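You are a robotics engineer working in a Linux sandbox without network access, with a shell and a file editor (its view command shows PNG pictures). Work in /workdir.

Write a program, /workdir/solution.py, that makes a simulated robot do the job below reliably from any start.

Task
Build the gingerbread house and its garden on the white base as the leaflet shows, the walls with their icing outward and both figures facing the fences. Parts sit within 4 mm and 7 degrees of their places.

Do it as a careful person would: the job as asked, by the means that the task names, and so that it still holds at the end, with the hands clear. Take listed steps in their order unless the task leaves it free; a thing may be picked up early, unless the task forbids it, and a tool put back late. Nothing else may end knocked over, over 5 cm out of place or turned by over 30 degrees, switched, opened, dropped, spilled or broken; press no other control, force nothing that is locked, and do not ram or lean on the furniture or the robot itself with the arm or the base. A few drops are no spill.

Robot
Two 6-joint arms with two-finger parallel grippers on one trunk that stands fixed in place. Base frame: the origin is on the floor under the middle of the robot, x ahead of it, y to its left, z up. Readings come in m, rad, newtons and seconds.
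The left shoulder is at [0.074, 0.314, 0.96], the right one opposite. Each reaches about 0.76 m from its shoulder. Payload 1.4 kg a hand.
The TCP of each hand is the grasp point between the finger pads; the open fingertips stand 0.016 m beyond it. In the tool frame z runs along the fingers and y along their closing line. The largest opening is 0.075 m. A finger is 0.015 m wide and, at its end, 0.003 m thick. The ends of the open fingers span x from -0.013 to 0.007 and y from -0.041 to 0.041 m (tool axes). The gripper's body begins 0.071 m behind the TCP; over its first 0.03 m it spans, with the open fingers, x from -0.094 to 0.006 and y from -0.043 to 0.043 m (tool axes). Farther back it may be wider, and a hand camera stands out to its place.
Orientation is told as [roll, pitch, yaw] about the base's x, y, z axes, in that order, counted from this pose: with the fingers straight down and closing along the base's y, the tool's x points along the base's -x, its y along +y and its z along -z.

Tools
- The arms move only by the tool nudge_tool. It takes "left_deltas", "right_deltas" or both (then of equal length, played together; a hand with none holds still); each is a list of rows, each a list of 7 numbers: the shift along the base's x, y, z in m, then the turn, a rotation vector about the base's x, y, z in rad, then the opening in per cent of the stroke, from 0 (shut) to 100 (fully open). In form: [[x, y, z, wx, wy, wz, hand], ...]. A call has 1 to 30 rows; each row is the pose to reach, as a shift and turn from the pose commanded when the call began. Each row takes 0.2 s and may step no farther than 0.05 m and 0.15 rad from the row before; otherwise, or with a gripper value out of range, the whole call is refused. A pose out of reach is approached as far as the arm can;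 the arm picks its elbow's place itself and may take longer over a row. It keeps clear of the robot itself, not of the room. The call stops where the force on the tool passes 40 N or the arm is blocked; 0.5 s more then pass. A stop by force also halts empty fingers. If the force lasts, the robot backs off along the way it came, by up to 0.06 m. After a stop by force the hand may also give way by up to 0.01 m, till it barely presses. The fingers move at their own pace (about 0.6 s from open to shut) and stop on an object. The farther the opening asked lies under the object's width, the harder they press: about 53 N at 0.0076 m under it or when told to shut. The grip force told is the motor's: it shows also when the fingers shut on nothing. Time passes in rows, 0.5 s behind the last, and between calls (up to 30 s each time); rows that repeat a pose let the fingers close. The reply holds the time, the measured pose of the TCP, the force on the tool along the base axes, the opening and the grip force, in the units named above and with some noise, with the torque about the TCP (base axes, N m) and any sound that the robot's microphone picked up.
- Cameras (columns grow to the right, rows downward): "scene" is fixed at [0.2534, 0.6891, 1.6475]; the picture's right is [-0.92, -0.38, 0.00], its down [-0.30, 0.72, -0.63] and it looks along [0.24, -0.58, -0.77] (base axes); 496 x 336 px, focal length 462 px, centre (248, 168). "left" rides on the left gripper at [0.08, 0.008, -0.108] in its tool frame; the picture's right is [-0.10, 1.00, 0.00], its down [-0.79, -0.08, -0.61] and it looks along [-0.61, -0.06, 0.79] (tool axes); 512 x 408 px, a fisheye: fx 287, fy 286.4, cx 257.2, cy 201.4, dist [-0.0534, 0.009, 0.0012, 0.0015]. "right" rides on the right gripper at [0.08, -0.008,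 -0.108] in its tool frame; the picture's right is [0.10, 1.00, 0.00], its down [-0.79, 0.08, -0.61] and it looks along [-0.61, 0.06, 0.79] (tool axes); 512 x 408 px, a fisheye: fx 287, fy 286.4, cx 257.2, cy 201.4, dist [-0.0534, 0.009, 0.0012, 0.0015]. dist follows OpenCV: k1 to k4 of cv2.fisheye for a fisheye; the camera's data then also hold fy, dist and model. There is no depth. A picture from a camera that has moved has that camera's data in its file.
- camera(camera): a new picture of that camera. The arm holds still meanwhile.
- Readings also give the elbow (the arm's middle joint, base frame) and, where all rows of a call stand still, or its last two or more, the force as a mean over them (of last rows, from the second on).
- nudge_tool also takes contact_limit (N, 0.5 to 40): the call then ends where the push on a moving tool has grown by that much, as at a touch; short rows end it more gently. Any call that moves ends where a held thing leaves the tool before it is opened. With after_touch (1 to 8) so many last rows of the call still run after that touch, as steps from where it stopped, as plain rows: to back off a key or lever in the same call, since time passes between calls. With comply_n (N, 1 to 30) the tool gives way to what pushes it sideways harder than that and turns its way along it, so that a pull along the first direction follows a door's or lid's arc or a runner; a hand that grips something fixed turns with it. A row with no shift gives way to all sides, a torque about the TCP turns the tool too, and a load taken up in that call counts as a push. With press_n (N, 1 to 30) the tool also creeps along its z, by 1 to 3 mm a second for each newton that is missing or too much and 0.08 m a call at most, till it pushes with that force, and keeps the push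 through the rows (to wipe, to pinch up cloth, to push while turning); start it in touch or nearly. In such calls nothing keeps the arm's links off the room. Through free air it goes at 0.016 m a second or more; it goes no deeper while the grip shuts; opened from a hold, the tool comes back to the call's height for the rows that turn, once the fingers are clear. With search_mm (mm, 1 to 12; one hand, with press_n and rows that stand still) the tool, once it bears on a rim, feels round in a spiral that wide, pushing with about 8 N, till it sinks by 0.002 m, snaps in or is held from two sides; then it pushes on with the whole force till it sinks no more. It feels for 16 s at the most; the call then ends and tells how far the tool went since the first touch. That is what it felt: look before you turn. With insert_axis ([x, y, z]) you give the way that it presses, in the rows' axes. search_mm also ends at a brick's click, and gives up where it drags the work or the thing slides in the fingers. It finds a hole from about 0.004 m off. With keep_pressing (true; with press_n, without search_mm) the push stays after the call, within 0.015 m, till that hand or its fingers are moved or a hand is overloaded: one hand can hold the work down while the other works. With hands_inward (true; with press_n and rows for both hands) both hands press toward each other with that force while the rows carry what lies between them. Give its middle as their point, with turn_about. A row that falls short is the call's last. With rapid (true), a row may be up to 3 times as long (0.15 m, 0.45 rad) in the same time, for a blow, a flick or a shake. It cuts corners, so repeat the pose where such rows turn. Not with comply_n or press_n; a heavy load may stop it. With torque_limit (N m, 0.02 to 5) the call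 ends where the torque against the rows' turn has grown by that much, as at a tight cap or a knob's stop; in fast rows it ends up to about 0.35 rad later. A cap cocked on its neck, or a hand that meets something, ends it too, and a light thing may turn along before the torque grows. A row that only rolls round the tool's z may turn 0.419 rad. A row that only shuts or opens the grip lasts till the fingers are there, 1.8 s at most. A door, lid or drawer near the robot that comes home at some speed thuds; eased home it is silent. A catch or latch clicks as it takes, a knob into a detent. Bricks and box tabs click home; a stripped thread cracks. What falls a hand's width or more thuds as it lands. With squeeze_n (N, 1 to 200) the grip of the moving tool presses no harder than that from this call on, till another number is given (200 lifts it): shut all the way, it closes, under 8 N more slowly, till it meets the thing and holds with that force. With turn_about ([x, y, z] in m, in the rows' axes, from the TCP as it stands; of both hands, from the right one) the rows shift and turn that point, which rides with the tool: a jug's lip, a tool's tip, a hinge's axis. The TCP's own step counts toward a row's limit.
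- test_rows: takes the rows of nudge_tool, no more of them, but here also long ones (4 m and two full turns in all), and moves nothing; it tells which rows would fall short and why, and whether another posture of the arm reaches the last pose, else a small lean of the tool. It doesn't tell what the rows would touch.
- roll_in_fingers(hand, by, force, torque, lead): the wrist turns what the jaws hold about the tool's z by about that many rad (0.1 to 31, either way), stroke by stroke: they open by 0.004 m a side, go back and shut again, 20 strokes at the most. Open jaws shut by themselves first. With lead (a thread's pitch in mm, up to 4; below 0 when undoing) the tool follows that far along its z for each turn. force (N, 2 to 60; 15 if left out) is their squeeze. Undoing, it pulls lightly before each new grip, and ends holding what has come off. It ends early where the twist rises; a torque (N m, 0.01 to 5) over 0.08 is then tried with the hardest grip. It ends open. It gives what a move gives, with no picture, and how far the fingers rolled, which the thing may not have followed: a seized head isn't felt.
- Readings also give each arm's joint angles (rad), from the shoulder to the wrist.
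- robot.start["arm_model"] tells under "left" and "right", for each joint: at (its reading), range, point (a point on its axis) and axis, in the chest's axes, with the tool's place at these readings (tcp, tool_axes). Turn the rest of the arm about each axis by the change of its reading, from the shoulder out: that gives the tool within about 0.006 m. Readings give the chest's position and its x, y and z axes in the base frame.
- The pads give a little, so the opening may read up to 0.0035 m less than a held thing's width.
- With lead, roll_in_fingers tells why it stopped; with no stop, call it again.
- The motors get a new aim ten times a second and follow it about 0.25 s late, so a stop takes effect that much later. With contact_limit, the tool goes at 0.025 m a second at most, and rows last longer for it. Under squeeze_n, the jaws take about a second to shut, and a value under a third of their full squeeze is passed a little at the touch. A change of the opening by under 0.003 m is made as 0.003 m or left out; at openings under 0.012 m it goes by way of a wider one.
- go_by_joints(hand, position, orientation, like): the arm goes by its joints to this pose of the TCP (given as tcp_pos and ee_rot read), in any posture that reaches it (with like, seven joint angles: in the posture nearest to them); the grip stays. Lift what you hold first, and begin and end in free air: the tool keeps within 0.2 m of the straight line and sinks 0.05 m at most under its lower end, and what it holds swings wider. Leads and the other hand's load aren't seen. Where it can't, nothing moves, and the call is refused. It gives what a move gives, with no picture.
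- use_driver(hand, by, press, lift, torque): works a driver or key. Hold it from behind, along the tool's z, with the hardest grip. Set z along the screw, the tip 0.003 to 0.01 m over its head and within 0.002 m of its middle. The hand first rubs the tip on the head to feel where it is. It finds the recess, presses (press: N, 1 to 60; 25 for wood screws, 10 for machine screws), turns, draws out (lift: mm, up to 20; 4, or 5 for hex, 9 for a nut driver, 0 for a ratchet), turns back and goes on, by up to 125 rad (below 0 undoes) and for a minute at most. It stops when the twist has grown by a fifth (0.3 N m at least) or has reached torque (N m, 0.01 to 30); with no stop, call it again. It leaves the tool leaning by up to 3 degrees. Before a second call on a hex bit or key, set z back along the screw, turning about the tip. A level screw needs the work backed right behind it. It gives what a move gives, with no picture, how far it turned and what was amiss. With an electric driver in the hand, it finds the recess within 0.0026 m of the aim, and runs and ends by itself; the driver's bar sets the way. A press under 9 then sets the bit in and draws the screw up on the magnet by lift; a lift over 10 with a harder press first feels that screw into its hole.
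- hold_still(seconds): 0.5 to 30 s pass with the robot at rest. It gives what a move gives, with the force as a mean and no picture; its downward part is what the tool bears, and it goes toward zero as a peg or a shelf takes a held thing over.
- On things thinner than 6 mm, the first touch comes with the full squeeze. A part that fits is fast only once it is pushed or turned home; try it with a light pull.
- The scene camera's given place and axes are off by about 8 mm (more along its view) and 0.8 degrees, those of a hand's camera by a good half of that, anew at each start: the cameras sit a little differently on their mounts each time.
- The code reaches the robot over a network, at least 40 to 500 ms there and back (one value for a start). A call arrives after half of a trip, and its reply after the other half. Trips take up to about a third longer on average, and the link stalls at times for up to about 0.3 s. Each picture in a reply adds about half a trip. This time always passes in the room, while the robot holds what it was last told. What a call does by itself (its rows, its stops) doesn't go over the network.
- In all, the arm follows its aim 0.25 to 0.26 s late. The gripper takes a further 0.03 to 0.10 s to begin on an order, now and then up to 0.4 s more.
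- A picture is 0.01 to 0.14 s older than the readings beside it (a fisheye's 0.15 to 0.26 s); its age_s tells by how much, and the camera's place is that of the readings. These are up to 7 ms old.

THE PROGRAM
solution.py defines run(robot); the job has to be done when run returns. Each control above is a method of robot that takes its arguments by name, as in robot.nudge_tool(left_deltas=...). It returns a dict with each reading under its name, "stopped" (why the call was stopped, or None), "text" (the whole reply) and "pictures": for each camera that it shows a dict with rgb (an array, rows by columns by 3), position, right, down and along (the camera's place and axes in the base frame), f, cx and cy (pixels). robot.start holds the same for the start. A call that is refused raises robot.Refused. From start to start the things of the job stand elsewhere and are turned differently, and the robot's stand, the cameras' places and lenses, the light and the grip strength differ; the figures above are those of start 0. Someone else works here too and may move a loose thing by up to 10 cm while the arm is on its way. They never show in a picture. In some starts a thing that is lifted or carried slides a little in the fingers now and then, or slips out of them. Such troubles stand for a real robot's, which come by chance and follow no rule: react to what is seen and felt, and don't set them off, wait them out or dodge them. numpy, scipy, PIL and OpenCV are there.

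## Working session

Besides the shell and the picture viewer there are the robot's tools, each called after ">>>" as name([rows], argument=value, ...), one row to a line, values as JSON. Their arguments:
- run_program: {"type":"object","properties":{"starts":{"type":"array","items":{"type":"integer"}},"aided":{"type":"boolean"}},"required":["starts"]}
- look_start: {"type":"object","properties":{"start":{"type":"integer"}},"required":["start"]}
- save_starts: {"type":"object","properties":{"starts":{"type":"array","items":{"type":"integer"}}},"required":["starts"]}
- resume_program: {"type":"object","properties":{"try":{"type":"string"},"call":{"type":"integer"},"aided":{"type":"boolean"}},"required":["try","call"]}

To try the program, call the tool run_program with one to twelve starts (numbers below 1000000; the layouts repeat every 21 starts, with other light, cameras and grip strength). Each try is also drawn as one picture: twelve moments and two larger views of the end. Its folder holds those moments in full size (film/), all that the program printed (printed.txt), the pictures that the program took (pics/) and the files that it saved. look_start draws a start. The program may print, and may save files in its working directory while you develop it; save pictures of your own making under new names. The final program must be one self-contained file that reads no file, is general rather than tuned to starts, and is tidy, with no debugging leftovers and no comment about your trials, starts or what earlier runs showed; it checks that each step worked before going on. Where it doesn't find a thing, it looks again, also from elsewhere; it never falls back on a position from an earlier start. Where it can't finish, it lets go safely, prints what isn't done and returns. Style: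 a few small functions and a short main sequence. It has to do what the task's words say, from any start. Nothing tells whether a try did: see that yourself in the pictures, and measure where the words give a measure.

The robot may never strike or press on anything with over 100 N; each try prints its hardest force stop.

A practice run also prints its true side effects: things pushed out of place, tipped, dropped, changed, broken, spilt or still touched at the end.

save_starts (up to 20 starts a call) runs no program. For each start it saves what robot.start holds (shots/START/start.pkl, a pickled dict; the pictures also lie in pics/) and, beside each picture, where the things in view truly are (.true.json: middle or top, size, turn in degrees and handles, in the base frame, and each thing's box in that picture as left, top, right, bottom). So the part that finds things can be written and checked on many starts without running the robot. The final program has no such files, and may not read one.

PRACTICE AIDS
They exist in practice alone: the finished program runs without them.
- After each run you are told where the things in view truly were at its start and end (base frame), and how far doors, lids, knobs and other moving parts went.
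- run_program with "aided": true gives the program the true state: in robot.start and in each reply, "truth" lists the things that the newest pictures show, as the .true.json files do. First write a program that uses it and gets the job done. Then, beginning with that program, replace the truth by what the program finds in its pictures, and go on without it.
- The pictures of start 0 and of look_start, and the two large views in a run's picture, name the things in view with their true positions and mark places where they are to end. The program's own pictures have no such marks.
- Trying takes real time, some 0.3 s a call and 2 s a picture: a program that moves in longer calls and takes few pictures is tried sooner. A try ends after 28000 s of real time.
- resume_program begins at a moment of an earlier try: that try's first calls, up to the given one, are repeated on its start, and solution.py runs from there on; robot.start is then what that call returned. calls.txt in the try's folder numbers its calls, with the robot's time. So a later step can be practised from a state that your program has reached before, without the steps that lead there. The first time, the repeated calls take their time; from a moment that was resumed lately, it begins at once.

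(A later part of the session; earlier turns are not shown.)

```bash
cd /workdir; cat src/p1_kin.py src/p2_model.py src/p5_room.py
```

```text
# ---------------------------------------------------------------- the arms' kinematics

UPPER_ARM, FOREARM, WRIST, ELBOW_ZERO = 0.264, 0.25224, 0.074, 0.24017
FLANGE = pose((0.044, 0, 0.1663))
FINGERS_DOWN = spin(Y, np.pi)
JOINT_MIN = np.array([-2.58, -1.53, 0.45, -1.535, 0.15, -2.059])
JOINT_MAX = np.array([3.01, 2.05, 3.05, 1.535, 2.99, 2.059])


def shoulder(side):
    return np.array([0.06, 0.3 * side, 0.96])


def links(q, side):
    """Shoulder, elbow, first wrist joint and wrist centre; side is 1 for the left arm, -1 for the right."""
    out = np.stack([np.cos(q[..., 0]), -side * np.sin(q[..., 0]), 0 * q[..., 0]], -1)
    points = [shoulder(side) + 0.02 * out]
    for length, lean in ((UPPER_ARM, q[..., 1]), (FOREARM, q[..., 1] + q[..., 2] - ELBOW_ZERO), (WRIST, q[..., 1:4].sum(-1))):
        points.append(points[-1] + length * (np.sin(lean)[..., None] * out + np.cos(lean)[..., None] * Z))
    return points


def forward(q, side):
    return (pose(links(q, side)[-1], -side * q[..., :1] * Z) @ spin(Y, q[..., 1:4].sum(-1) - np.pi)
            @ spin(X, side * (q[..., 4] - np.pi / 2)) @ spin(Z, side * q[..., 5]) @ FINGERS_DOWN @ FLANGE)


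def inverse(t, side):
    """Joint angles for tool pose(s), and the reach to spare in m (negative when out of reach)."""
    wrist = t @ inv(FLANGE) @ FINGERS_DOWN
    v = wrist[..., :3, 3] - shoulder(side)
    heading = np.arctan2(v[..., 1], v[..., 0])
    m = spin(Z, -heading) @ wrist
    lean = np.arctan2(m[..., 0, 2], m[..., 2, 2]) + np.pi
    r = np.hypot(v[..., 0], v[..., 1]) - 0.02 - WRIST * np.sin(lean)
    h = v[..., 2] - WRIST * np.cos(lean)
    bend = np.arccos(np.clip((r * r + h * h - UPPER_ARM ** 2 - FOREARM ** 2) / (2 * UPPER_ARM * FOREARM), -1, 1))
    lift = np.arctan2(r, h) - np.arctan2(FOREARM * np.sin(bend), UPPER_ARM + FOREARM * np.cos(bend))
    q = np.stack([-side * heading, lift, bend + ELBOW_ZERO, lean - lift - bend - ELBOW_ZERO,
                  np.pi / 2 - side * np.arcsin(np.clip(m[..., 1, 2], -1, 1)), side * np.arctan2(m[..., 1, 0], m[..., 1, 1])], -1)
    return q, UPPER_ARM + FOREARM - np.hypot(r, h)


# ---------------------------------------------------------------- shapes (drawn in mm; colours relative to the base's white)

WHITE, HOLE, BLUE, WOOD = (1, 1, 1), (.27, .27, .27), (.45, .48, .52), (.58, .44, .29)
DOUGH, GREEN, PINK, COCOA = (.73, .45, .25), (.32, .54, .27), (.82, .56, .58), (.35, .26, .23)
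RED, YELLOW, GREY = (.7, .15, .14), (.8, .58, .12), (.3, .3, .31)
BASE_TOP, RACK_TOP, GROOVE, THICK = 22, 10, 14, 7


def box(x, y, dx, dy):
    return np.array([(-1, -1), (1, -1), (1, 1), (-1, 1)]) * (dx / 2, dy / 2) + (x, y)


def disc(x, y, radius, corners=12):
    angles = np.arange(corners) * 2 * np.pi / corners
    return np.c_[np.cos(angles), np.sin(angles)] * radius + (x, y)


def mirrored(half):
    """A whole outline from its right half, listed from the foot up."""
    return np.array(half + [(-a, b) for a, b in half[::-1] if a], float)


def level(outline, z):
    return np.c_[outline, np.full(len(outline), z)]


def upright(outline, x):
    return np.c_[np.full(len(outline), x), outline]


class Face:
    """A flat polygon, counter-clockwise from outside, possibly with holes."""

    def __init__(self, corners, colour, holes=()):
        self.colour = np.array(colour, np.float32)
        self.normal = unit(np.cross(corners, np.roll(corners, -1, 0)).sum(0))
        self.loops = [np.vstack([np.linspace(a, b, int(np.linalg.norm(b - a) / 12) + 1, endpoint=False)
                                 for a, b in zip(loop, np.roll(loop, -1, 0))]) * MM for loop in (corners, *holes)]


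def loft(low, high, colour, lid=None):
    sides = zip(low, np.roll(low, -1, 0), np.roll(high, -1, 0), high)
    return [Face(low[::-1], colour), Face(high, lid or colour)] + [Face(np.array(side), colour) for side in sides]


def block(outline, z0, z1, colour, lid=None):
    return loft(level(outline, z0), level(outline, z1), colour, lid)


def plate(outline, colour, icing=()):
    """A part that stands in the y-z plane, with its icing toward -x."""
    return (loft(upright(outline, -THICK / 2), upright(outline, THICK / 2), colour)
            + [Face(upright(patch, -THICK / 2 - 0.3 - 0.03 * i)[::-1], tint) for i, (patch, tint) in enumerate(icing)])


def stroke(a, b, width=2.0):
    side = unit(np.array([b[1] - a[1], a[0] - b[0]])) * width / 2
    return np.array([a + side, b + side, b - side, a - side])


def slotted(outline, top, slots, colour, bevel):
    """A slab with slots (x, y, length along x, length along y) whose rims are bevelled."""
    inside = outline + 4 * np.sign(outline.mean(0) - outline)
    layers = [Face(level(edge, z), colour, [level(box(x, y, dx + wider, dy + wider), z) for x, y, dx, dy in slots])
              for edge, z, wider in ((outline, top, 2 * bevel), (inside, top - bevel, 0))]
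    return block(outline, 0, top, colour)[2:] + layers + [Face(level(inside, top - bevel - 0.2), np.multiply(colour, HOLE))]


def outline_points(faces):
    return np.vstack([loop for face in faces for loop in face.loops])


def skin(faces, spacing=7 * MM):
    """Points spread over the faces of a thing."""
    points = [outline_points(faces)]
    for loop in (face.loops[0] for face in faces):
        points += [loop + (loop.mean(0) - loop) * share for share in (0.25, 0.5, 0.75)]
    points = np.vstack(points)
    return points[np.unique(np.round(points / spacing), axis=0, return_index=True)[1]]


class Body:
    """A rigid thing with a pose in the robot's base frame."""

    def __init__(self, name, faces, place):
        self.name, self.faces, self.pose, self.points = name, faces, place, outline_points(faces)
        self.seat = None

    @property
    def middle(self):
        return at(self.pose, (self.points.min(0) + self.points.max(0)) / 2)


OUTLINES = {
    'gable': mirrored([(52, 0), (52, 40.5), (71.5, 65.3), (66, 69.6), (60.5, 62.6), (0, 110)]),
    'wall': box(0, 32, 91, 64),
    'figure': mirrored([(17, 0), (17, 14), (12, 39), (25, 39), (25, 50), (5, 50), (10, 56), (10, 63), (6, 68.5), (0, 70)]),
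    'fence': mirrored([(33, 0), (33, 34), (26.4, 40), (19.8, 34), (13.2, 40), (6.6, 34), (0, 40)]),
    'forked tree': mirrored([(18, 0), (18, 17), (33, 17), (17, 48), (26, 48), (8.5, 80), (5.5, 80), (4, 78), (4, 44)]),
    'pointed tree': mirrored([(4, 44), (4, 0), (18, 0), (18, 17), (33, 17), (17, 48), (26, 48), (0, 94)]),
}
CHIMNEY = mirrored([(0, 11.7), (15, 0), (15, 36.5)])
DOOR = mirrored([(13, 17), (13, 45), (11.3, 51.5), (6.5, 56.3), (0, 58)])
GARLANDS = [(stroke((8 * s, z), (y * s, z - 5.5)), WHITE) for s in (1, -1) for y, z in ((27, 25), (21, 56))]
SHAPES = {
    'gable': plate(OUTLINES['gable'], DOUGH, [(stroke((2 * s, 103), (54 * s, 59)), WHITE) for s in (1, -1)]
                   + [(disc(0, 80, 10), WHITE), (disc(0, 80, 8), DOUGH), (disc(0, 80, 6.5), RED)]
                   + [(disc(32 * s, 39, 4.8), GREEN) for s in (1, -1)] + [(stroke(a, b), WHITE) for a, b in zip(DOOR, DOOR[1:])]),
    'wall': plate(OUTLINES['wall'], DOUGH, [(box(21 * s, 39.5, 24, 26), WHITE) for s in (1, -1)]
                  + [(box(21 * s + y, 39.5 + z, 9, 10), YELLOW) for s in (1, -1) for y in (5.5, -5.5) for z in (6, -6)]),
    'figure': plate(OUTLINES['figure'], DOUGH, [(stroke((19 * s, 39.5), (19 * s, 48.5)), WHITE) for s in (1, -1)]
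                    + [(stroke((0, 25.5), (13.5 * s, 18.5)), WHITE) for s in (1, -1)] + [(disc(0, z, 2.6), RED) for z in (33.5, 42)]),
    'fence': plate(OUTLINES['fence'], PINK, [(stroke((-30, z), (30, z), 1.6), WHITE) for z in (21.5, 30)]),
    'forked tree': plate(OUTLINES['forked tree'], GREEN, GARLANDS),
    'pointed tree': plate(OUTLINES['pointed tree'], GREEN, GARLANDS),
    'stick': block(disc(0, 0, 6), 0, 70, (.9, .62, .62), WHITE),
    'roof': block(box(0, 0, 130, 76), 0, THICK, DOUGH) + block(disc(0, 0, 9.5), THICK, 19, RED)
            + loft(level(disc(0, 0, 9.5), 19), level(disc(0, 0, 6.5), 24), RED)
            + [Face(level(disc(x * s, 0, 6), THICK + 0.8), tint) for x, tint in ((28, YELLOW), (50.5, GREEN)) for s in (1, -1)],
    'chimney': loft(upright(CHIMNEY, -13), upright(CHIMNEY, 13), COCOA) + block(box(0, 0, 26, 30), 36.5, 40, WHITE),
}
BASE_SLOTS = [(84.5, 0, 8, 106), (-14.5, 0, 8, 106), (35, 44.5, 99, 8), (35, -44.5, 99, 8), (40, -114, 8, 38), (40, -114, 38, 8),
              (0, 112, 8, 36), (-45, -114, 8, 36), (-90, 52, 8, 68), (-90, -52, 8, 68), (-85, 120, 13.5, 13.5)]
BASE = slotted(box(0, 0, 220, 300), BASE_TOP, BASE_SLOTS, WHITE, 1.2)
RACKED = [('gable', 75, 245), ('gable', 20, 245), ('wall', -35, 245), ('wall', -90, 245), ('figure', -150, 203), ('figure', -150, 287),
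          ('fence', -180, 55), ('fence', -180, -55), ('forked tree', -180, -165), ('pointed tree', -180, -268), ('stick', -110, -285)]
RACK_SLOTS = [(x, y, 10, 3 + 2 * abs(OUTLINES[kind][OUTLINES[kind][:, 1] == 0, 0]).max()) for kind, x, y in RACKED[:-1]]
BOARD = (block(box(-40, 0, 360, 660), -12, 0, BLUE) + slotted(box(-39, 245, 272, 150), RACK_TOP, RACK_SLOTS[:6], WOOD, 0.1)
         + slotted(box(-180, -100, 40, 410), RACK_TOP, RACK_SLOTS[6:], WOOD, 0.1) + block(disc(-110, -285, 15), 0, 16, WOOD))
TABLE = block(box(-15, 50, 430, 790), -40, -12, WOOD)


def finger(side):
    """A finger of the shut hand in the tool's frame, from its sections (z, far x, inner y, outer y)."""
    sections = [level(box((far + 6.5) / 2, side * (inner + outer) / 2, 6.5 - far, outer - inner), z)
                for z, far, inner, outer in ((-71, -93, 2.5, 24), (-57, -93, 2.5, 24), (-35, -50, 1.7, 17.5), (-10, -28, 0.8, 7), (15, -6, 0, 2))]
    return [face for a, b in zip(sections, sections[1:]) for face in loft(a, b, GREY)]


FINGERS = [finger(1), finger(-1)]
PALM = block(box(-44, 0, 100, 86), -90, -63, GREY) + block(disc(-44, 0, 30), -200, -90, GREY) + block(box(-80, 0, 24, 44), -122, -90, GREY)
CUBE = block(box(0, 0, 70, 70), -35, 35, GREY)
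CAMERA = block(box(35, 0, 100, 22), -122, -110, GREY) + block(box(88, 0, 32, 44), -130, -96, GREY)


# ---------------------------------------------------------------- free room

SHELF = block(box(0, 0, 350, 900), 600, 885, GREY) + block(box(-50, 0, 300, 160), 885, 1500, GREY)
SURROUNDS = block(box(200, 0, 900, 900), -40, -12, WOOD) + loft(level(box(350, 50, 306, 500), -12), level(box(400, 50, 206, 500), 330), WHITE)
LOWER_HALF = unit(np.array([p for p in itertools.product((-1, 0, 1), (-1, 0, 1), (-1, 0)) if any(p)], float)) * 0.042


class Room:
    """How high the things stand, over a grid of the base frame; also spread sideways by some margins."""
    CELL, CORNER, SIZE = 2 * MM, np.array([-0.2, -0.8]), (650, 800)
    MARGINS = np.array([0, 2, 4, 6, 10, 16, 24]) * MM

    def __init__(self, bodies, shunned=None):
        heights = np.zeros(self.SIZE, np.float32)
        if shunned is not None:
            np.maximum.at(heights, self.cells(shunned), shunned[:, 2] + 25 * MM)
            heights = self.spread(heights, 25 * MM)
        for body, face in ((body, face) for body in bodies for face in body.faces):
            normal = body.pose[:3, :3] @ face.normal
            if normal[2] > 0.05:
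                loop = apply(body.pose, face.loops[0])
                mask = np.zeros(self.SIZE, np.uint8)
                cv2.fillPoly(mask, [np.round((apply(body.pose, edge)[:, 1::-1] - self.CORNER[::-1]) / self.CELL * 16).astype(np.int32)
                                    for edge in face.loops], 1, shift=4)
                i, j = np.nonzero(mask)
                z = (normal @ loop[0] - (np.c_[i, j] * self.CELL + self.CORNER) @ normal[:2]) / normal[2]
                heights[i, j] = np.maximum(heights[i, j], np.minimum(z, loop[:, 2].max()))
        self.layers = np.stack([self.spread(heights, margin) for margin in self.MARGINS], -1)

    def spread(self, heights, margin):
        return cv2.dilate(heights, cv2.getStructuringElement(cv2.MORPH_ELLIPSE, (2 * round(margin / self.CELL) + 1,) * 2))

    def cells(self, points):
        return tuple(np.moveaxis(np.clip((points[..., :2] - self.CORNER) / self.CELL + 0.5, 0, np.subtract(self.SIZE, 1)).astype(np.int32), -1, 0))

    def height(self, points, margin=0):
        return self.layers[..., np.searchsorted(self.MARGINS, margin)][self.cells(points)]

    def clearance(self, points):
        """The least distance from each set of points to the things, up to the largest margin; negative inside them."""
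        above = (points[..., 2:].astype(np.float32) - self.layers[self.cells(points)]).min(-2)
        return np.where(above[..., 0] < 0, above[..., 0], np.minimum(above, self.MARGINS).max(-1))


def arm_points(arm, q, opening, load=()):
    """Points on the hand, the wrist and the load (given in the tool's frame) at joint angles q."""
    tool = arm.tool_at(q)
    apart = tool[..., None, :3, 1] * np.asarray(opening)[..., None, None] / 2
    wrist = (arm.spheres(q)[..., None, :] + LOWER_HALF).reshape(*q.shape[:-1], -1, 3)
    return np.concatenate([apply(tool, np.vstack([HAND_SKIN, np.reshape(load, (-1, 3))])), wrist,
                           apply(tool, FINGER_SKINS[0]) + apart, apply(tool, FINGER_SKINS[1]) - apart], -2)


def raised(arm, q, height):
    """Joint angles that hold the tool higher and a little nearer, turned about as before."""
    tool = arm.tool_at(q)
    inward = unit((shoulder(arm.side) - tool[:3, 3]) * (1, 1, 0))
    return np.clip(arm.joints(pose(height * (Z + 0.3 * inward)) @ tool)[0], JOINT_MIN + 0.04, JOINT_MAX - 0.04) if height else q


def route(arm, room, goal, load=()):
    """The lowest way by the joints to the goal that keeps clear of the things; nearer to them only at its ends."""
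    ends = room.clearance(arm_points(arm, np.array([arm.q, goal]), arm.opening, load))
    best, heights = (-np.inf, None), (0, 0.03, 0.07, 0.12)
    for first, last, middle in sorted(itertools.product(heights, heights, (0, 0.06, 0.14)), key=sum):
        a, b = raised(arm, arm.q, first), raised(arm, goal, last)
        path = [a, raised(arm, (a + b) / 2, middle), b, goal]
        steps = np.array([q for p, r in zip([arm.q, *path], path) for q in arm.between(p, r, 0.35)])
        gone = np.cumsum(np.linalg.norm(np.diff(arm.tool_at(np.vstack([arm.q, steps]))[:, :3, 3], axis=0), axis=1))
        wanted = np.minimum(15 * MM, np.minimum(ends[0] + 0.15 * gone, ends[1] + 0.15 * (gone[-1] - gone)) - 2.5 * MM)
        spare = (room.clearance(arm_points(arm, steps, arm.opening, load)) - wanted).min()
        if spare >= 0:
            return path
        best = max(best, (spare, path), key=lambda item: item[0])
    if best[0] < -6 * MM:
        raise Trouble(f'the {arm.name} arm has no free way')
    return best[1]
```

```bash
cd /workdir; cat src/p3_vision.py
```

```text
# ---------------------------------------------------------------- pictures, and fitting shapes to them

FINE = 2
PIVOT = np.array([0.5, 0, 0.85])
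TONE = np.array([[1 / 3, 1 / 3, 1 / 3], [.8, -.8, 0], [.4, .4, -.8]], np.float32)


class View:
    """A picture with its lens and its pose (x right, y down, z ahead)."""

    def __init__(self, picture):
        self.pose = pose(picture['position'], Rotation.from_matrix(np.c_[picture['right'], picture['down'], picture['along']]).as_rotvec())
        self.focal = np.array([picture['f'], picture.get('fy', picture['f'])])
        self.centre = np.array([picture['cx'], picture['cy']])
        self.dist = picture.get('dist')
        self.rgb = np.asarray(picture['rgb'], np.float32) / 180
        self.size = np.array(self.rgb.shape[1::-1])
        self.masks, self.grid = [], None

    def bent(self, angle):
        return np.tan(np.minimum(angle, 1.5)) if self.dist is None else angle * np.polyval([*self.dist[::-1], 1], angle ** 2)

    def pixels(self, points):
        """Where points, given in the camera's own frame, show in the picture."""
        off = np.hypot(points[..., :1], points[..., 1:2]) + 1e-12
        return points[..., :2] / off * self.bent(np.arctan2(off, points[..., 2:])) * self.focal + self.centre

    def project(self, points):
        return self.pixels(apply(inv(self.pose), points))

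    def sight(self, pixels):
        """Unit rays through pixels, in the camera's own frame."""
        flat = (np.asarray(pixels) - self.centre) / self.focal
        angles = np.linspace(0, 1.5, 3000)
        angle = np.interp(np.linalg.norm(flat, axis=-1, keepdims=True), self.bent(angles), angles)
        return np.concatenate([unit(flat) * np.sin(angle), np.cos(angle)], -1)

    def rays(self):
        if self.grid is None:
            self.grid = self.sight(np.dstack(np.meshgrid(*[(np.arange(n * FINE) + 0.5) / FINE - 0.5 for n in self.size]))).astype(np.float32)
        return self.grid


def render(view, bodies):
    """The colour, the distance and the number of the body (-1 for none) at each sub-pixel."""
    rays = view.rays()
    depth, shown = np.full(rays.shape[:2], 3, np.float32), np.zeros(rays.shape[:2], np.int32)
    colours, owners = [(0, 0, 0.3)], [-1]
    for number, body in enumerate(bodies):
        local = inv(view.pose) @ body.pose
        points = apply(local, body.points)
        dots = np.clip((view.pixels(points) + 0.5) * FINE - 0.5, -9000, 9000)
        end = 0
        for face in body.faces:
            start, ends = end, end + np.cumsum([len(loop) for loop in face.loops])
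            end = ends[-1]
            normal = (local[:3, :3] @ face.normal).astype(np.float32)
            offset = float(normal @ points[start])
            x0, y0 = np.maximum(dots[start:end].min(0), 0).astype(int)
            x1, y1 = np.minimum(dots[start:end].max(0) + 2, view.size * FINE).astype(int)
            if offset > -1e-5 or x1 <= x0 or y1 <= y0 or points[start:end, 2].max() < 0:
                continue
            mask = np.zeros((y1 - y0, x1 - x0), np.uint8)
            for a, b in zip([start, *ends], ends):
                cv2.fillPoly(mask, [np.round((dots[a:b] - (x0, y0)) * 16).astype(np.int32)], int(a == start), shift=4)
            distance = offset / np.minimum(rays[y0:y1, x0:x1] @ normal, -1e-6)
            distance = np.minimum(distance, np.linalg.norm(points[start:end], axis=1).max())
            nearer = (mask > 0) & (distance < depth[y0:y1, x0:x1])
            np.copyto(depth[y0:y1, x0:x1], distance, where=nearer)
            np.copyto(shown[y0:y1, x0:x1], len(colours), where=nearer)
            colours.append(face.colour * (0.65 + 0.35 * body.pose[2, :3] @ face.normal))
            owners.append(number)
    return np.array(colours, np.float32)[shown], depth, np.array(owners, np.int16)[shown]


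def showing(bodies, eye, target):
    """How many dots of the first body would show in a small picture taken from the eye toward the target."""
    along = unit(target - eye)
    right = unit(np.cross(along, X + 0.3 * Y))
    view = View(dict(position=eye, right=right, down=np.cross(along, right), along=along, f=70, cx=24, cy=24, rgb=np.zeros((48, 48, 3))))
    return (render(view, bodies)[2] == 0).sum()


def sample(image, pixels):
    pixels = pixels.astype(np.float32)
    return cv2.remap(image, pixels[..., 0], pixels[..., 1], cv2.INTER_LINEAR, borderMode=cv2.BORDER_REPLICATE)


def tones(rgb):
    """Colours as brightness and two hues, such that shade counts little."""
    total = rgb.sum(-1, keepdims=True) + 0.06
    return np.concatenate([0.14 * np.log(total), rgb @ TONE[1:].T / total], -1)


def balanced(seen, drawn, usable):
    """The picture with the brightness and the colour cast of the drawing."""
    return seen / np.maximum(np.median(seen[usable] / drawn[usable], 0), 0.1) if usable.sum() > 300 else seen


class Edges:
    """Points on the edges that the bodies should show in a view, and how well the picture matches at each shift across them."""
    STEP, HALF, CELL = 0.5, 6, 4

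    def __init__(self, view, bodies, masks, reach):
        colour, depth, owner = render(view, bodies + masks)
        drawn = cv2.GaussianBlur(cv2.resize(colour, tuple(view.size), interpolation=cv2.INTER_AREA) @ TONE.T, (0, 0), 0.8)
        hidden = cv2.dilate((owner[::FINE, ::FINE] >= len(bodies)).astype(np.uint8), np.ones((13, 13))) > 0
        seen = cv2.GaussianBlur(balanced(view.rgb, colour[::FINE, ::FINE], (owner[::FINE, ::FINE] >= 0) & ~hidden), (0, 0), 0.5)
        pixels, across = self.strongest(drawn, hidden)
        sides = np.clip(np.round((pixels[:, None] + across[:, None] * [[1.5], [-1.5]] + 0.5) * FINE - 0.5), 0, view.size * FINE - 1).astype(int)
        nearer, owners = depth[sides[..., 1], sides[..., 0]].argmin(1), owner[sides[..., 1], sides[..., 0]]
        x, y = sides[np.arange(len(sides)), nearer].T
        keep = (owner[y, x] >= 0) & (owner[y, x] < len(bodies))
        pixels, across, x, y, outer = pixels[keep], (across * (2 * nearer - 1)[:, None])[keep], x[keep], y[keep], owners.min(1)[keep] < 0
        self.view, self.owner, self.pixels, self.across = view, owner[y, x], pixels, across
        self.points = apply(view.pose, view.rays()[y, x] * depth[y, x, None])
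        moved = view.project(self.points + 1e-4 * np.eye(3)[:, None]) - view.project(self.points)
        self.slope = (moved * across).sum(-1).T / 1e-4
        if len(x):
            seen = self.profiles(seen, self.HALF + round(reach / self.STEP))
            self.score = self.match(self.profiles(drawn, self.HALF), seen @ TONE.T)
            self.score[outer] = self.match_outline(colour[y, x][outer], seen[outer])

    def strongest(self, drawn, hidden):
        """The strongest straight edge in each cell of the drawing, and the direction across it."""
        gx, gy = cv2.Sobel(drawn, -1, 1, 0), cv2.Sobel(drawn, -1, 0, 1)
        xx, xy, yy = (gx * gx).sum(-1), (gx * gy).sum(-1), (gy * gy).sum(-1)
        power = np.where((np.hypot(xx - yy, 2 * xy) > 0.85 * (xx + yy)) & ~hidden, xx + yy, 0)
        power = cv2.copyMakeBorder(power[4:-4, 4:-4], 4, 4, 4, 4, cv2.BORDER_CONSTANT)
        ridge = np.where(power >= 0.7 * cv2.dilate(xx + yy, np.ones((3, 3))), power, 0)
        rows, columns = np.array(ridge.shape) // self.CELL
        cells = ridge[:rows * self.CELL, :columns * self.CELL].reshape(rows, self.CELL, columns, self.CELL).swapaxes(1, 2).reshape(rows, columns, -1)
        row, column = np.nonzero(cells.max(-1) > 0.12)
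        down, right = np.divmod(cells.argmax(-1)[row, column], self.CELL)
        x, y = column * self.CELL + right, row * self.CELL + down
        angle = 0.5 * np.arctan2(2 * xy[y, x], (xx - yy)[y, x])
        return np.c_[x, y], np.c_[np.cos(angle), np.sin(angle)]

    def profiles(self, image, half):
        """Colours along lines across the edges, from their nearer side outward."""
        return sample(image, self.pixels[:, None] + self.across[:, None] * (np.arange(-half, half + 1) * self.STEP)[:, None])

    def slopes(self, profiles):
        return np.lib.stride_tricks.sliding_window_view(np.diff(profiles, axis=1), 2 * self.HALF, 1)

    def match(self, drawn, seen):
        wanted, found = self.slopes(drawn)[:, 0], self.slopes(seen)
        power = (wanted ** 2).sum((1, 2))[:, None]
        return np.einsum('nck,ntck->nt', wanted, found) / np.sqrt(power * (np.einsum('ntck,ntck->nt', found, found) + 0.1 * power))

    def match_outline(self, colours, seen):
        """Before an unknown background any step will do that leads away from the body's hue."""
        step, found = unit(np.exp(-0.5 * ((np.arange(2 * self.HALF) - self.HALF + 0.5) / 2) ** 2)), self.slopes(seen @ TONE.T)
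        sharp = np.linalg.norm(found @ step, axis=-1) / np.sqrt(np.einsum('ntck,ntck->nt', found, found) + 6e-4)
        off = np.linalg.norm((tones(seen) - tones(colours)[:, None])[..., 1:], axis=-1)
        inner, outer = off[:, 2:2 - 2 * self.HALF], off[:, 2 * self.HALF - 2:-2]
        return sharp * np.clip((outer - inner) / 0.06, 0, 1) * np.clip(1.8 - inner / 0.14, 0, 1)


def twist(motion):
    """The rigid motion (shift, turn) about the pivot."""
    return pose(PIVOT + motion[..., :3], motion[..., 3:]) @ pose(-PIVOT)


def motion_of(t):
    return np.concatenate([at(t, PIVOT) - PIVOT, rotvec(t)], -1)


def loose(things, frame, shifts, turns):
    """A freedom: the things may move together by about so many mm along and degrees about the frame's axes."""
    sizes = np.r_[np.broadcast_to(shifts, 3) * MM, np.broadcast_to(turns, 3) * DEG]
    steps = np.diag(sizes)[sizes > 0] * 1e-3
    return dict.fromkeys(things, motion_of(frame @ pose(steps[:, :3], steps[:, 3:]) @ inv(frame)).T * 1e3)


def search(rates, score, now, spread):
    """Roughly the unknowns that bring most edges onto a match, by sampling ever more narrowly."""
    luck, middle = np.random.default_rng(0), score.shape[1] // 2
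    some = luck.permutation(len(score))[:500]
    rates, reward = rates[some] / Edges.STEP, np.maximum(score[some], 0) ** 3
    mean, cover = now, np.eye(len(now)) * spread ** 2
    for blur in middle * np.geomspace(0.12, 1.2 / middle, 12):
        soft = np.pad(gaussian_filter1d(reward, blur, 1), ((0, 0), (1, 1)), constant_values=reward.mean())
        trials = np.vstack([mean, luck.multivariate_normal(mean, cover, 600, method='cholesky')])
        shifts = np.clip((trials - now) @ rates.T + middle + 1.5, 0, soft.shape[1] - 1).astype(int)
        merit = soft[np.arange(len(some)), shifts].sum(1) - 0.1 * (trials ** 2).sum(1)
        best = trials[np.argsort(-merit)[:40]]
        cover = 0.25 * cover + 0.75 * (best - mean).T @ (best - mean) / len(best)
        mean = best[:15].mean(0)
    return mean


def settle(rates, score, now, guess):
    """Least squares on the nearest matches; gives the unknowns, their covariance and which edges agree."""
    shifts, rows = (np.arange(score.shape[1]) - score.shape[1] // 2) * Edges.STEP, np.arange(len(score))
    for width in (3, 2, 1.5, 1, 1, 0.8):
        expected = rates @ (guess - now)
        k = np.clip((score - 0.15 * ((shifts - expected[:, None]) / width) ** 2).argmax(1), 1, len(shifts) - 2)
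        for _ in range(2):
            k = np.clip(k + np.argmax([score[rows, k + d] for d in (-1, 0, 1)], 0) - 1, 1, len(shifts) - 2)
        before, peak, after = (score[rows, k + d] for d in (-1, 0, 1))
        found = shifts[k] + Edges.STEP * np.clip((after - before) / np.maximum(4 * peak - 2 * before - 2 * after, 1e-6), -1, 1)
        weight = np.clip((peak - 0.4) / 0.4, 0, 1) / (1 + ((found - expected) / width) ** 2) ** 2 / 1.5 ** 2
        cover = np.linalg.inv(np.eye(len(now)) + rates.T * weight @ rates)
        guess = cover @ (rates.T * weight @ (found + rates @ now))
    return guess, cover, (peak > 0.55) & (abs(found - rates @ (guess - now)) < 1.3)


def fit(views, bodies, masks, freedoms, reaches=(14, 4)):
    """Moves views and bodies till the drawing matches the pictures; masks only hide things.

    A freedom maps things to their motions, one column for each unknown of unit spread.
    Gives each freedom's unknowns with their covariance, and for each body how many edge points agree, of how many.
    """
    ends = np.cumsum([0] + [next(iter(freedom.values())).shape[1] for freedom in freedoms])
    basis = collections.defaultdict(lambda: np.zeros((6, ends[-1])))
    for freedom, a, b in zip(freedoms, ends, ends[1:]):
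        for thing, motions in freedom.items():
            basis[thing][:, a:b] = motions
    now = np.zeros(ends[-1])
    for reach in reaches:
        edges = [e for e in (Edges(view, bodies, masks + view.masks, reach) for view in views) if len(e.owner)]
        if not edges:
            raise Trouble('nothing of the kit is in view')
        rates = np.vstack([np.einsum('ni,nik->nk', np.c_[e.slope, np.cross(e.points - PIVOT, e.slope)],
                                     np.array([basis[body] for body in bodies])[e.owner] - basis[e.view]) for e in edges])
        score, owner = np.vstack([e.score for e in edges]), np.concatenate([e.owner for e in edges])
        guess = search(rates, score, now, reach / reaches[0]) if reach > 5 else now
        guess, cover, agree = settle(rates, score, now, guess)
        for thing, motions in basis.items():
            thing.pose = twist(motions @ (guess - now)) @ thing.pose
        now = guess
    return ([(now[a:b], cover[a:b, a:b]) for a, b in zip(ends, ends[1:])],
            {body: np.array([agree[owner == i].sum(), (owner == i).sum()]) for i, body in enumerate(bodies)})


# ---------------------------------------------------------------- finding things by their colours

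class Chart:
    """A view's colours, and how badly the known things explain each of its pixels; with none known, all is taken for table."""

    def __init__(self, view, known):
        drawn, _, owner = (layer[::FINE, ::FINE] for layer in render(view, known + view.masks))
        hidden = cv2.dilate((owner >= len(known)).astype(np.uint8), np.ones((13, 13)))
        hidden[np.linalg.norm(np.dstack(np.meshgrid(*map(np.arange, view.size))) - view.centre, axis=-1) > 290] = 1
        hidden[[0, -1]] = hidden[:, [0, -1]] = 1
        self.view, self.clear = view, hidden == 0
        self.tones = tones(cv2.GaussianBlur(balanced(view.rgb, drawn, (owner >= 0) & self.clear), (0, 0), 1.5))
        self.unexplained = np.where(owner < 0, 0.3, self.misfit(cv2.GaussianBlur(drawn, (0, 0), 1.5))) if known else self.misfit(np.array(WOOD))

    def misfit(self, colour):
        return np.minimum(np.linalg.norm(self.tones - tones(colour), axis=-1) / 0.2, 1)

    def gain(self, colour, points):
        """How much better the colour would explain the picture at these points."""
        return sample(((self.unexplained - self.misfit(colour)) * self.clear).astype(np.float32), self.view.project(points))


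def floor_plan(middle, reach, cell):
    """A level grid round a place; its rows run toward -y."""
    steps = np.arange(-round(reach / cell), round(reach / cell) + 1) * cell
    return middle + np.dstack(np.broadcast_arrays(steps, -steps[:, None], 0))


def scan(charts, faces, rests, grid):
    """For each way to rest, the area in m^2 that a thing would newly explain at each point of the grid, judged by its upper faces.

    What it would explain just round itself counts against a point, as that tells of something larger.
    """
    cell, gains = grid[0, 1, 0] - grid[0, 0, 0], {}
    cells = int(np.linalg.norm(outline_points(faces), axis=1).max() / cell) + 5
    above = View(dict(position=2 * Z, right=X, down=-Y, along=-Z, f=2 / cell, cx=cells, cy=cells, rgb=np.zeros((2 * cells + 1,) * 2 + (3,))))
    palette = np.unique([face.colour for face in faces], axis=0)
    for rest in rests:
        drawn, depth, owner = render(above, [Body('', faces, rest)])
        heights, kinds = 2 - depth * above.rays()[..., 2], np.linalg.norm(drawn[..., None, :] - palette, axis=-1).argmin(-1)
        layers = []
        for kind in np.unique(kinds[owner >= 0]):
            shape = (owner >= 0) & (kinds == kind)
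            key = kind, round(np.median(heights[shape]) / MM)
            if key not in gains:
                gains[key] = sum(chart.gain(palette[kind], grid + Z * key[1] * MM) for chart in charts)
            layers.append((gains[key], shape))
        ring = cv2.dilate((owner >= 0).astype(np.uint8), np.ones((2 * round(7 * MM * FINE / cell) + 1,) * 2)) & (owner < 0)
        layers.append((-0.6 * np.maximum(max(layers, key=lambda layer: layer[1].sum())[0], 0), ring))
        yield cell ** 2 * sum(cv2.filter2D(gain, -1, cv2.resize(shape.astype(np.float32), tuple(above.size), interpolation=cv2.INTER_AREA),
                                           borderType=cv2.BORDER_CONSTANT) for gain, shape in layers)


def peaks(areas, grid, count):
    """The highest local peaks of a scan, each with its point of the grid."""
    rows, columns = np.nonzero(areas == cv2.dilate(areas, np.ones((15, 15))))
    return leaders(zip(areas[rows, columns], grid[rows, columns]), count)


def leaders(scored, count=1):
    """Of (score, ...) tuples, those that score highest."""
    return sorted(scored, key=lambda item: -item[0])[:count]
```

```bash
cd /workdir; cat src/p6a_scene.py src/p6b_find.py src/p7_plan.py
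```

```text
# ---------------------------------------------------------------- what is known of the kit, and looking at it

BOARD_HEIGHT = 0.752
BACK, NOWHERE = pose(-Z * 45 * MM), pose(-Z)


class Seat:
    """A place for a part: a pose on a support, the depth and width of its slot, and the poses by which the part comes there."""

    def __init__(self, support, place, depth=0, width=0, way=(), catches=()):
        self.support, self.place, self.depth, self.width = support, place, depth * MM, width * MM
        self.catches, self.up = [height * MM for height in (depth, *catches) if height], place[2, :3]
        self.way = list(way) or [self.above(self.depth + 28 * MM)]

    def above(self, height):
        return pose(self.up * height)

    @property
    def pose(self):
        return self.support.pose @ self.place


def spot(x, y, z=0, yaw=0):
    return pose(np.array([x, y, z]) * MM, Z * yaw * DEG)


class Scene:
    def __init__(self, robot):
        self.arms = [Arm(robot, 'left'), Arm(robot, 'right')]
        kit = pose((0.54, 0, BOARD_HEIGHT))
        self.board, self.base = Body('board', BOARD, kit), Body('base', BASE, kit)
        self.parts = [Body(kind, SHAPES[kind], kit @ spot(x, y)) for kind, x, y in RACKED]
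        for part, (kind, x, y) in zip(self.parts, RACKED):
            part.seat = Seat(self.board, spot(x, y), 16 if kind == 'stick' else RACK_TOP, 10)
        self.parts += [Body(kind, SHAPES[kind], NOWHERE) for kind in ('roof', 'roof', 'chimney')]
        self.luck = np.random.default_rng(0)

    def on(self, support):
        return [support] + [part for part in self.parts if part.seat and part.seat.support is support]

    def other(self, arm):
        return self.arms[arm is self.arms[0]]

    def table(self):
        return Body('table', TABLE, self.board.pose)

    def room(self, *but, shunned=None):
        things = [self.board, self.base, Body('', SURROUNDS, self.board.pose), Body('', SHELF, pose())]
        return Room(things + [part for part in self.parts if part.seat and part not in but], shunned)

    def travel(self, arm, goal, opening=None):
        """Takes an arm through free air to joint angles."""
        other = self.other(arm)
        room = self.room(shunned=arm_points(other, other.q, other.opening, other.load()))
        arm.follow(route(arm, room, goal, arm.load()), opening=opening)

    def park(self, arm):
        goal = inverse(pose((0.24, 0.5 * arm.side, 0.99)) @ FINGERS_DOWN, arm.side)[0]
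        if abs(goal - arm.q).max() > 0.1:
            self.travel(arm, goal)

    def look(self, *arms, reaches=(14, 4), slid=1):
        """Takes pictures and places them by the board and the base; the arms' calibrations learn from that."""
        views, freedoms = [arm.view() for arm in arms], []
        for arm, view in zip(arms, views):
            riders = view.masks + [arm.part] * bool(arm.part)
            if arm.part:
                arm.part.pose = arm.tool @ arm.hold
            freedoms += [arm.freedom(view, riders), loose([view] + riders, view.pose, 0.7, 0.15)]
        for arm, view in zip(arms, views):
            view.masks = view.masks + self.other(arm).hand() + self.other(arm).limb()
        freedoms.append(loose(self.on(self.base), self.base.pose, (slid, slid, 0), (0, 0, 0.3 * slid)))
        found, agree = fit(views, [self.board, self.base], self.parts, freedoms, reaches)
        for arm, view, (unknowns, cover) in zip(arms, views, found[::2]):
            arm.learn(view, unknowns, cover)
        note('look %s %s' % (agree[self.base], agree[self.board]))
        return views

    def refine(self, views, part, freedom, reaches=(10, 4)):
        """Fits a part to placed views; gives the share of its edges that agree."""
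        good, total = fit(views, [self.board, self.base] + self.parts + [self.table()], [], [freedom], reaches)[1][part]
        return good / (total + 10)

    def find_kit(self):
        """Finds the board in the pictures of both hands, and starts their calibration."""
        for x, y, pitch in ((0.3, 0.19, 0), (0.42, 0.19, -20), (0.3, 0.33, -10), (0.36, 0.16, 10)):
            views = []
            for arm in self.arms:
                arm.follow([inverse(pose((x, y * arm.side, 0.99), Y * pitch * DEG) @ FINGERS_DOWN, arm.side)[0]])
                arm.errors, arm.doubt = np.zeros(len(arm.DOUBT)), np.diag(arm.DOUBT)
                views.append(arm.view())
            grid, kit = floor_plan(np.array([0.54, 0, BOARD_HEIGHT]), 0.55, 5 * MM), self.on(self.board) + [self.base]
            rests = spin(Z, np.arange(-16, 17, 4) * DEG)
            scans = scan([Chart(view, []) for view in views], BOARD + BASE, rests, grid)
            place = leaders((area, pose(point) @ rest) for rest, areas in zip(rests, scans) for area, point in peaks(areas, grid, 1))[0][1]
            for body in kit:
                body.pose = place @ body.seat.place if body.seat else place
            for arm, view, doubt in zip(self.arms, views, (1, 0)):
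                freedoms = [arm.freedom(view, view.masks), loose([view] + view.masks, view.pose, 1.5, 0.3),
                            loose(kit, place, np.array([15, 15, 0]) * doubt + 0.01, np.array([0, 0, 2]) * doubt)]
                found, agree = fit([view], [self.board, self.base] + self.parts, [], freedoms, (44, 22, 10, 4))
                arm.learn(view, *found[0])
                view.agree = agree
            if all(view.agree[self.base][0] > 0.6 * view.agree[self.base][1] + 20 for view in views):
                return
        raise Trouble('the kit was not found')

    def vantages(self, arm, target, distances, room, dip=0.6):
        """Joint angles from which the arm's camera looks down at the target, well clear of the things."""
        tools = pose(turn=self.luck.uniform(-0.8, 0.8, (2500, 3)) * (1, 1, 0)) @ spin(Z, self.luck.uniform(-2.4, 2.4, 2500)) @ FINGERS_DOWN
        cameras = tools @ arm.mount
        rays = unit(cameras[:, :3, 2] - 0.3 * cameras[:, :3, 1])
        tools[:, :3, 3] = target - self.luck.uniform(*distances, (2500, 1)) * rays - cameras[:, :3, 3]
        q, leeway = arm.joints(tools)
        q = q[(leeway > 8 * MM) & (rays[:, 2] < -dip) & (tools[:, 2, 3] > BOARD_HEIGHT + 0.09)][:300]
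        return q[room.clearance(arm_points(arm, q, arm.opening)) > 20 * MM] if len(q) else q

    def inspect(self, place):
        """Pictures of a place from two sides, taken by the nearer arm."""
        arm, views = self.arms[int(place[1] < 0)], []
        self.park(self.other(arm))
        for far, dip in ((0.27, 0.65), (0.34, 0.45), (0.5, 0.3)):
            q = self.vantages(arm, place, (far - 0.09, far), self.room(), dip)
            if len(q) > 10:
                break
        else:
            return views
        sides = unit(arm.camera_at(q)[:, :3, 3] - place)
        first = np.argmax(sides[:, 2] - 0.1 * abs(q - arm.q).max(1))
        for k in first, np.argmax(np.linalg.norm(sides - sides[first], axis=1) - 0.15 * abs(q - q[first]).max(1)):
            self.travel(arm, q[k], 40 * MM)
            views += self.look(arm)
        return views

    def watch(self, arm, part, tools):
        """Sends the other arm to where it sees most of a part that the arm will bring through these tool poses; gives the arms that can look."""
        other, place = self.other(arm), tools[-1] @ arm.hold
        room = self.room(shunned=np.vstack(arm_points(arm, arm.joints(np.array(tools + [tools[-1] @ BACK]))[0], 30 * MM, arm.load())))
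        target, face = at(place, part.points.mean(0)), place[:3, 2 if part.name == 'roof' else 0]
        q = self.vantages(other, target, (0.22, 0.42), room, 0.35)
        if not len(q):
            return [arm]
        eyes = other.camera_at(q)[:, :3, 3]
        promise = (0.2 + abs(unit(eyes - target) @ face)) / np.linalg.norm(eyes - target, axis=1)
        things = [Body('', part.faces, place), Body('', PALM + FINGERS[0] + FINGERS[1], tools[-1])] + [p for p in self.parts if p.seat]
        self.travel(other, q[max(np.argsort(-promise)[:30], key=lambda k: showing(things, eyes[k], target) * promise[k] ** -0.5)])
        return [arm, other]

    def calibrate(self, arm):
        """Looks at the kit from the postures that teach most about the arm's errors."""
        for x, y in ((-40, 60), (-20, 130), (0, 20), (-60, 100)):
            q = self.vantages(arm, at(self.board.pose, np.array([x, y * arm.side, 20]) * MM), (0.24, 0.26), self.room())
            if len(q):
                tried = arm.errors + arm.doubt.T[:, None] * 1e-3
                moves = inv(arm.camera_at(q)) @ arm.camera_at(q, tried)
                unsure = np.sqrt(((moves[..., :3, 3] * 3) ** 2).sum((0, 2)) + ((moves[..., :3, :3] - np.eye(3)) ** 2).sum((0, 2, 3)) / 2)
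                self.travel(arm, q[np.argmax(unsure / (4 + abs(q - arm.q).max(1)))])
                self.look(arm, reaches=(30, 10, 4))


# ---------------------------------------------------------------- finding parts that lie loose

SWEEP = [(-20, -240), (-110, -40), (150, -150), (60, 40), (-80, 220), (90, 250), (-200, -200), (-200, 120), (180, 100), (0, 380)]
ON_ITS_SIDES = [spin(axis, turn * DEG) for axis in (X, Y) for turn in (90, -90)]
RESTS = {'roof': [pose()], 'chimney': [pose(), ON_ITS_SIDES[0], ON_ITS_SIDES[2], spin(X, np.pi)], 'stick': ON_ITS_SIDES[:1],
         **dict.fromkeys(OUTLINES, ON_ITS_SIDES[2:])}


def lying(part, place, rest, yaw):
    """The pose in which a part lies with its middle over a place."""
    points = apply(rest, part.points)
    return pose(place, Z * yaw * DEG) @ pose(-(points.min(0) + points.max(0) * (1, 1, 0)) / (2, 2, 1)) @ rest


def guesses(scene, views, part, place):
    """The poses round a place in which the part would explain the views best, each unlike the others."""
    known = [scene.table(), scene.board, scene.base] + [other for other in scene.parts if other.seat]
    grid = floor_plan(place, 0.22, 2.5 * MM)
    grid[..., 2] = scene.room(*scene.parts).height(grid, 6 * MM)
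    allowed = (abs(apply(inv(scene.board.pose), grid)[..., :2] - (-20 * MM, 30 * MM)) < (210 * MM, 370 * MM)).all(-1)
    rests = [lying(part, np.zeros(3), rest, yaw) for rest in RESTS[part.name] for yaw in range(0, 180 if part.name == 'roof' else 360, 15)]
    scans, found = scan([Chart(view, known) for view in views], part.faces, rests, grid), []
    for area, guess in leaders(((area, pose(point) @ rest) for rest, areas in zip(rests, scans) for area, point in peaks(areas * allowed, grid, 3)), 999):
        if area > 1e-4 and all(np.any(np.array(gap(guess, other)) > (25 * MM, 40 * DEG)) for other in found):
            found.append(guess)
    return found[:10]


def identify(scene, views, part, place):
    """Fits a part round a place in every likely way; gives the best share of agreeing edges and leaves it in that pose."""
    fits, tilt = [(0, NOWHERE)], 1 if part.name == 'chimney' else 5
    for part.pose in guesses(scene, views, part, place):
        fits.append((scene.refine(views, part, loose([part], pose(part.middle), (3, 3, tilt), (tilt, tilt, 6)), (14, 8, 4)), part.pose))
        note('guess %.2f' % fits[-1][0], inv(scene.board.pose) @ part.pose, part)
        if fits[-1][0] > 0.8:
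            break
    share, part.pose = leaders(fits)[0]
    return share


def find(scene, part):
    """Looks for a part where it was last, then all over the board and round it."""
    places = [part.middle] * int(part.pose[2, 3] > 0) + [at(scene.board.pose, (x * MM, y * MM, 0)) for x, y in SWEEP]
    part.seat = None
    for place in places:
        for closer in (False, True):
            part.pose, place = NOWHERE, np.r_[place[:2], BOARD_HEIGHT]
            views = scene.inspect(place)
            share = identify(scene, views, part, place) if views else 0
            if share > (0.45 if closer else 0.7):
                part.seat = Seat(scene.board, inv(scene.board.pose) @ part.pose)
                return
            if share < 0.28:
                break
            place = part.middle
    part.pose = NOWHERE
    raise Trouble(f'the {part.name} was not found')


# ---------------------------------------------------------------- choosing arm, grip and stops

PAD = 8 * MM
LEANS = np.array([0] + [a * s for a in range(3, 34, 3) for s in (1, -1)]) * DEG
Grips = collections.namedtuple('Grips', 'tools widths costs')
Stance = collections.namedtuple('Stance', 'seat lean slant cage opening')
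Leg = collections.namedtuple('Leg', 'cost part arm grip width source target')


def tool_on(point, yaw, tilt):
    """The tool's pose with the pads' middle at a point, closing at a yaw from the x axis and tilted about that line."""
    return spot(*point, yaw) @ spin(X, tilt * DEG) @ FINGERS_DOWN @ spin(Z, np.pi / 2) @ pose(-Z * PAD)


def grips(kind, points, widths, most=80, step=10):
    """Ways to hold a part, from points with their costs, yaws with the part's width there, and the greatest tilt."""
    found, outline = [], outline_points(SHAPES[kind])
    for (point, cost), (yaw, width), tilt in itertools.product(points, widths.items(), range(-most, most + 1, step)):
        tool = tool_on(point, yaw, tilt)
        x, _, z = apply(inv(tool), outline).T
        if ((z > -55 * MM) | (x > 15 * MM) & (z > -85 * MM)).all():
            found.append((tool, width * MM, cost + 0.6 * (tilt / 60) ** 2 + 0.1 * tool[2, 0]))
    return Grips(*map(np.array, zip(*found)))


BY_FACES = {0: THICK, 180: THICK}
GRIPS = {
    'gable': grips('gable', [((0, 0, 80), 0), ((0, 0, 94), 0.3), ((0, 30, 70), 0.3), ((0, -30, 70), 0.3)], BY_FACES),
    'wall': grips('wall', [((0, y, 52), abs(y) / 60) for y in (0, 16, -16, 32, -32)], BY_FACES),
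    'figure': grips('figure', [((0, 0, 45), 0)], BY_FACES, 80, 5),
    'fence': grips('fence', [((0, 0, 28), 0)], BY_FACES, 80, 5),
    'forked tree': grips('forked tree', [((0, 12, 54), 0), ((0, -12, 54), 0), ((0, 0, 36), 0.3)], BY_FACES),
    'pointed tree': grips('pointed tree', [((0, y * s, z), cost) for y, z, cost in ((18, 53, 0), (21, 26, 0.5)) for s in (1, -1)], BY_FACES),
    'stick': grips('stick', [((0, 0, 52), 0)], dict.fromkeys(range(0, 360, 20), 12), 60),
    'roof': grips('roof', [((0, 0, 18.5), 0)], dict.fromkeys(range(0, 360, 15), 19), 48, 4),
    'chimney': grips('chimney', [((0, 0, 25), 0)], {0: 26, 90: 30, 180: 26, 270: 30}, 176, 4),
}


def sunk(seat, lean):
    """How high above its seat a leaning plate comes to rest in the slot."""
    reach = (seat.width - THICK * MM * np.cos(lean)) / np.tan(max(abs(lean), 1e-3)) - THICK * MM / 2 * np.sin(abs(lean)) + 1 * MM
    return max(0, seat.depth - reach) if lean else 0


def cages(arm, part, seat, tools, lean):
    """For each grip, the least leaning pose within reach whose open fingers stand on both sides of the upright plate, and that opening."""
    found, openings, points = np.zeros_like(tools), np.full(len(tools), np.inf), skin(part.faces)
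    for more in np.radians([20, 16, 12, 8, 4, 0]):
        pivots = pose(at(tools, Z * PAD))
        leaning = pivots @ spin(Y, lean + np.sign(lean) * more) @ inv(pivots) @ tools
        x, y, z = np.moveaxis(apply(inv(leaning), points), -1, 0)
        between = (z < 18 * MM) & (x < 10 * MM) & (x > 1.2 * z - 28 * MM)
        low, high = np.where(between, y, 1).min(1), np.where(between, y, -1).max(1)
        leaning = leaning @ pose(np.outer((low + high) / 2, Y))
        good = (arm.joints(seat.pose @ leaning)[1] > 1 * MM) & (high - low < STROKE - 20 * MM)
        found[good], openings[good] = leaning[good], (high - low)[good] + 18 * MM
    return found, openings


def slants(part, seat):
    """The poses, on its seat, that a part may take in the fingers: leaning in its slot, or turned by the closing jaws; each with a toll."""
    if part.name in OUTLINES and 0 < seat.depth <= GROOVE * MM:
        return [(lean, seat.above(sunk(seat, lean)) @ spin(Y, lean), (lean / (9 * DEG)) ** 2 + 0.3 * bool(lean)) for lean in LEANS]
    middle = pose(part.points.mean(0))
    turns = (0, 10, -10, 20, -20, 30, -30) if part.name == 'chimney' and seat is part.seat else (0,)
    return [(0, middle @ spin(seat.up, turn * DEG) @ inv(middle), (turn / 12) ** 2) for turn in turns]


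def stances(arm, room, part, seat, holds):
    """For each of the grips, what it costs to hold the part at this seat, and how it is best done."""
    costs, best = np.full(len(holds.tools), np.inf), [None] * len(holds.tools)
    for lean, slant, toll in slants(part, seat):
        turned = pose(-seat.up * sunk(seat, lean)) @ slant
        q, leeway = arm.joints(seat.pose @ np.array([slant] + [place @ turned for place in seat.way])[:, None] @ holds.tools)
        k = np.nonzero((leeway.min(0) > 1 * MM) & (costs > toll + 0.2))[0]
        if not len(k):
            continue
        cage, opening = cages(arm, part, seat, holds.tools[k], lean) if lean else (slant @ holds.tools[k], holds.widths[k] + 20 * MM + 0.035 * gap(slant, pose())[1])
        k, cage, opening = (values[opening < STROKE] for values in (k, cage, opening))
        if not len(k):
            continue
        free, spare = arm.joints(seat.pose @ np.array([cage, cage @ BACK]))
        clear = np.minimum(room.clearance(arm_points(arm, q[:, k], holds.widths[k])).min(0), room.clearance(arm_points(arm, free, opening)).min(0))
        spare = np.minimum(spare.min(0), leeway.min(0)[k])
        cost = toll + np.interp(clear / MM, (1.9, 2, 4, 6, 10), (1e3, 4, 1.5, 0.5, 0)) + np.interp(spare / MM, (0, 0.1, 4, 12), (1e3, 1, 0.4, 0))
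        for i in np.nonzero(cost < np.minimum(costs[k], 100))[0]:
            costs[k[i]], best[k[i]] = cost[i], Stance(seat, lean, slant, cage[i], opening[i])
    return costs, best


def free_slots(scene, room, part):
    """Seats in the empty slots of the base and the racks that the part fits into."""
    foot, points = np.ptp(part.points[part.points[:, 2] < 1 * MM], axis=0) / MM, skin(part.faces)
    seats = [Seat(support, spot(x, y, z, yaw + 90 * (dx > dy)), depth, min(dx, dy))
             for support, slots, z, depth in ((scene.base, BASE_SLOTS, BASE_TOP - GROOVE, GROOVE), (scene.board, RACK_SLOTS, 0, RACK_TOP))
             for x, y, dx, dy in slots for yaw in (0, 180) if 0 < min(dx, dy) - foot[0] < 4 and max(dx, dy) > foot[1] + 1]
    return [seat for seat in seats if room.clearance(apply(seat.pose, points[points[:, 2] > seat.depth + 10 * MM])) > 5 * MM]


def free_places(scene, room, part):
    """Seats on roomy level places of the board and the base: for each way to rest, one before the robot and one to each side."""
    seats, points = [], skin(part.faces)
    grid = np.array(list(itertools.product(range(-140, 101, 8), range(-296, 297, 8), [0]))) * MM
    rests = RESTS['chimney'][:3] if part.name == 'chimney' else [pose()]
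    for (support, z), rest, yaw in itertools.product(((scene.board, 0), (scene.base, BASE_TOP)), rests, range(0, 360, 30)):
        places = lying(part, grid + Z * z * MM, rest, yaw)
        spread, top = apply(support.pose @ places, points), support.pose[2, 3] + z * MM
        borne = (abs(room.height(spread) - top) < 0.7 * MM).mean(-1) > (0.75 if part.name == 'roof' else 0.99)
        places = places[borne & (room.height(spread, 10 * MM).max(-1) < top + 1 * MM)]
        distances = np.linalg.norm((support.pose @ places)[:, None, :2, 3] - [(0.45, 0), (0.48, 0.3), (0.48, -0.3)], axis=-1)
        seats += [Seat(support, places[k]) for k, best in set(zip(distances.argmin(0), distances.min(0))) if best < 0.17] if len(places) else []
    return seats


def plan(scene, part, goals):
    """The first leg of the cheapest way to bring a part to one of the goals, setting it down on the way to change the grip if that pays."""
    room, known = scene.room(part), {}

    def leg(source, target):
        legs = []
        for arm in scene.arms if source else [arm for arm in scene.arms if arm.part is part]:
            holds = GRIPS[part.name] if source else Grips(inv(arm.hold)[None], np.array([arm.opening]), np.zeros(1))
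            for seat in (source, target):
                if (arm, seat, not source) not in known:
                    known[arm, seat, not source] = stances(arm, room, part, seat, holds) if seat else ([0], [None])
            (first, sources), (last, targets) = known[arm, source, not source], known[arm, target, not source]
            costs = holds.costs + first + last + 3
            k = costs.argmin()
            legs.append(Leg(costs[k], part, arm, holds.tools[k], holds.widths[k], sources[k], targets[k]))
        return cheapest(legs)

    best = cheapest(leg(part.seat, goal) for goal in goals)
    for stops, toll in ((free_slots, 0), (free_places, 8 * (part.name in OUTLINES))):
        for stop in stops(scene, room, part) if best.cost > 7 + toll else ():
            first = leg(part.seat, stop)
            if first.cost + toll + 3 < best.cost:
                best = cheapest([best, first._replace(cost=first.cost + toll + cheapest(leg(stop, goal) for goal in goals).cost)])
    return best


def cheapest(legs):
    return min(legs, key=lambda leg: leg.cost)
```

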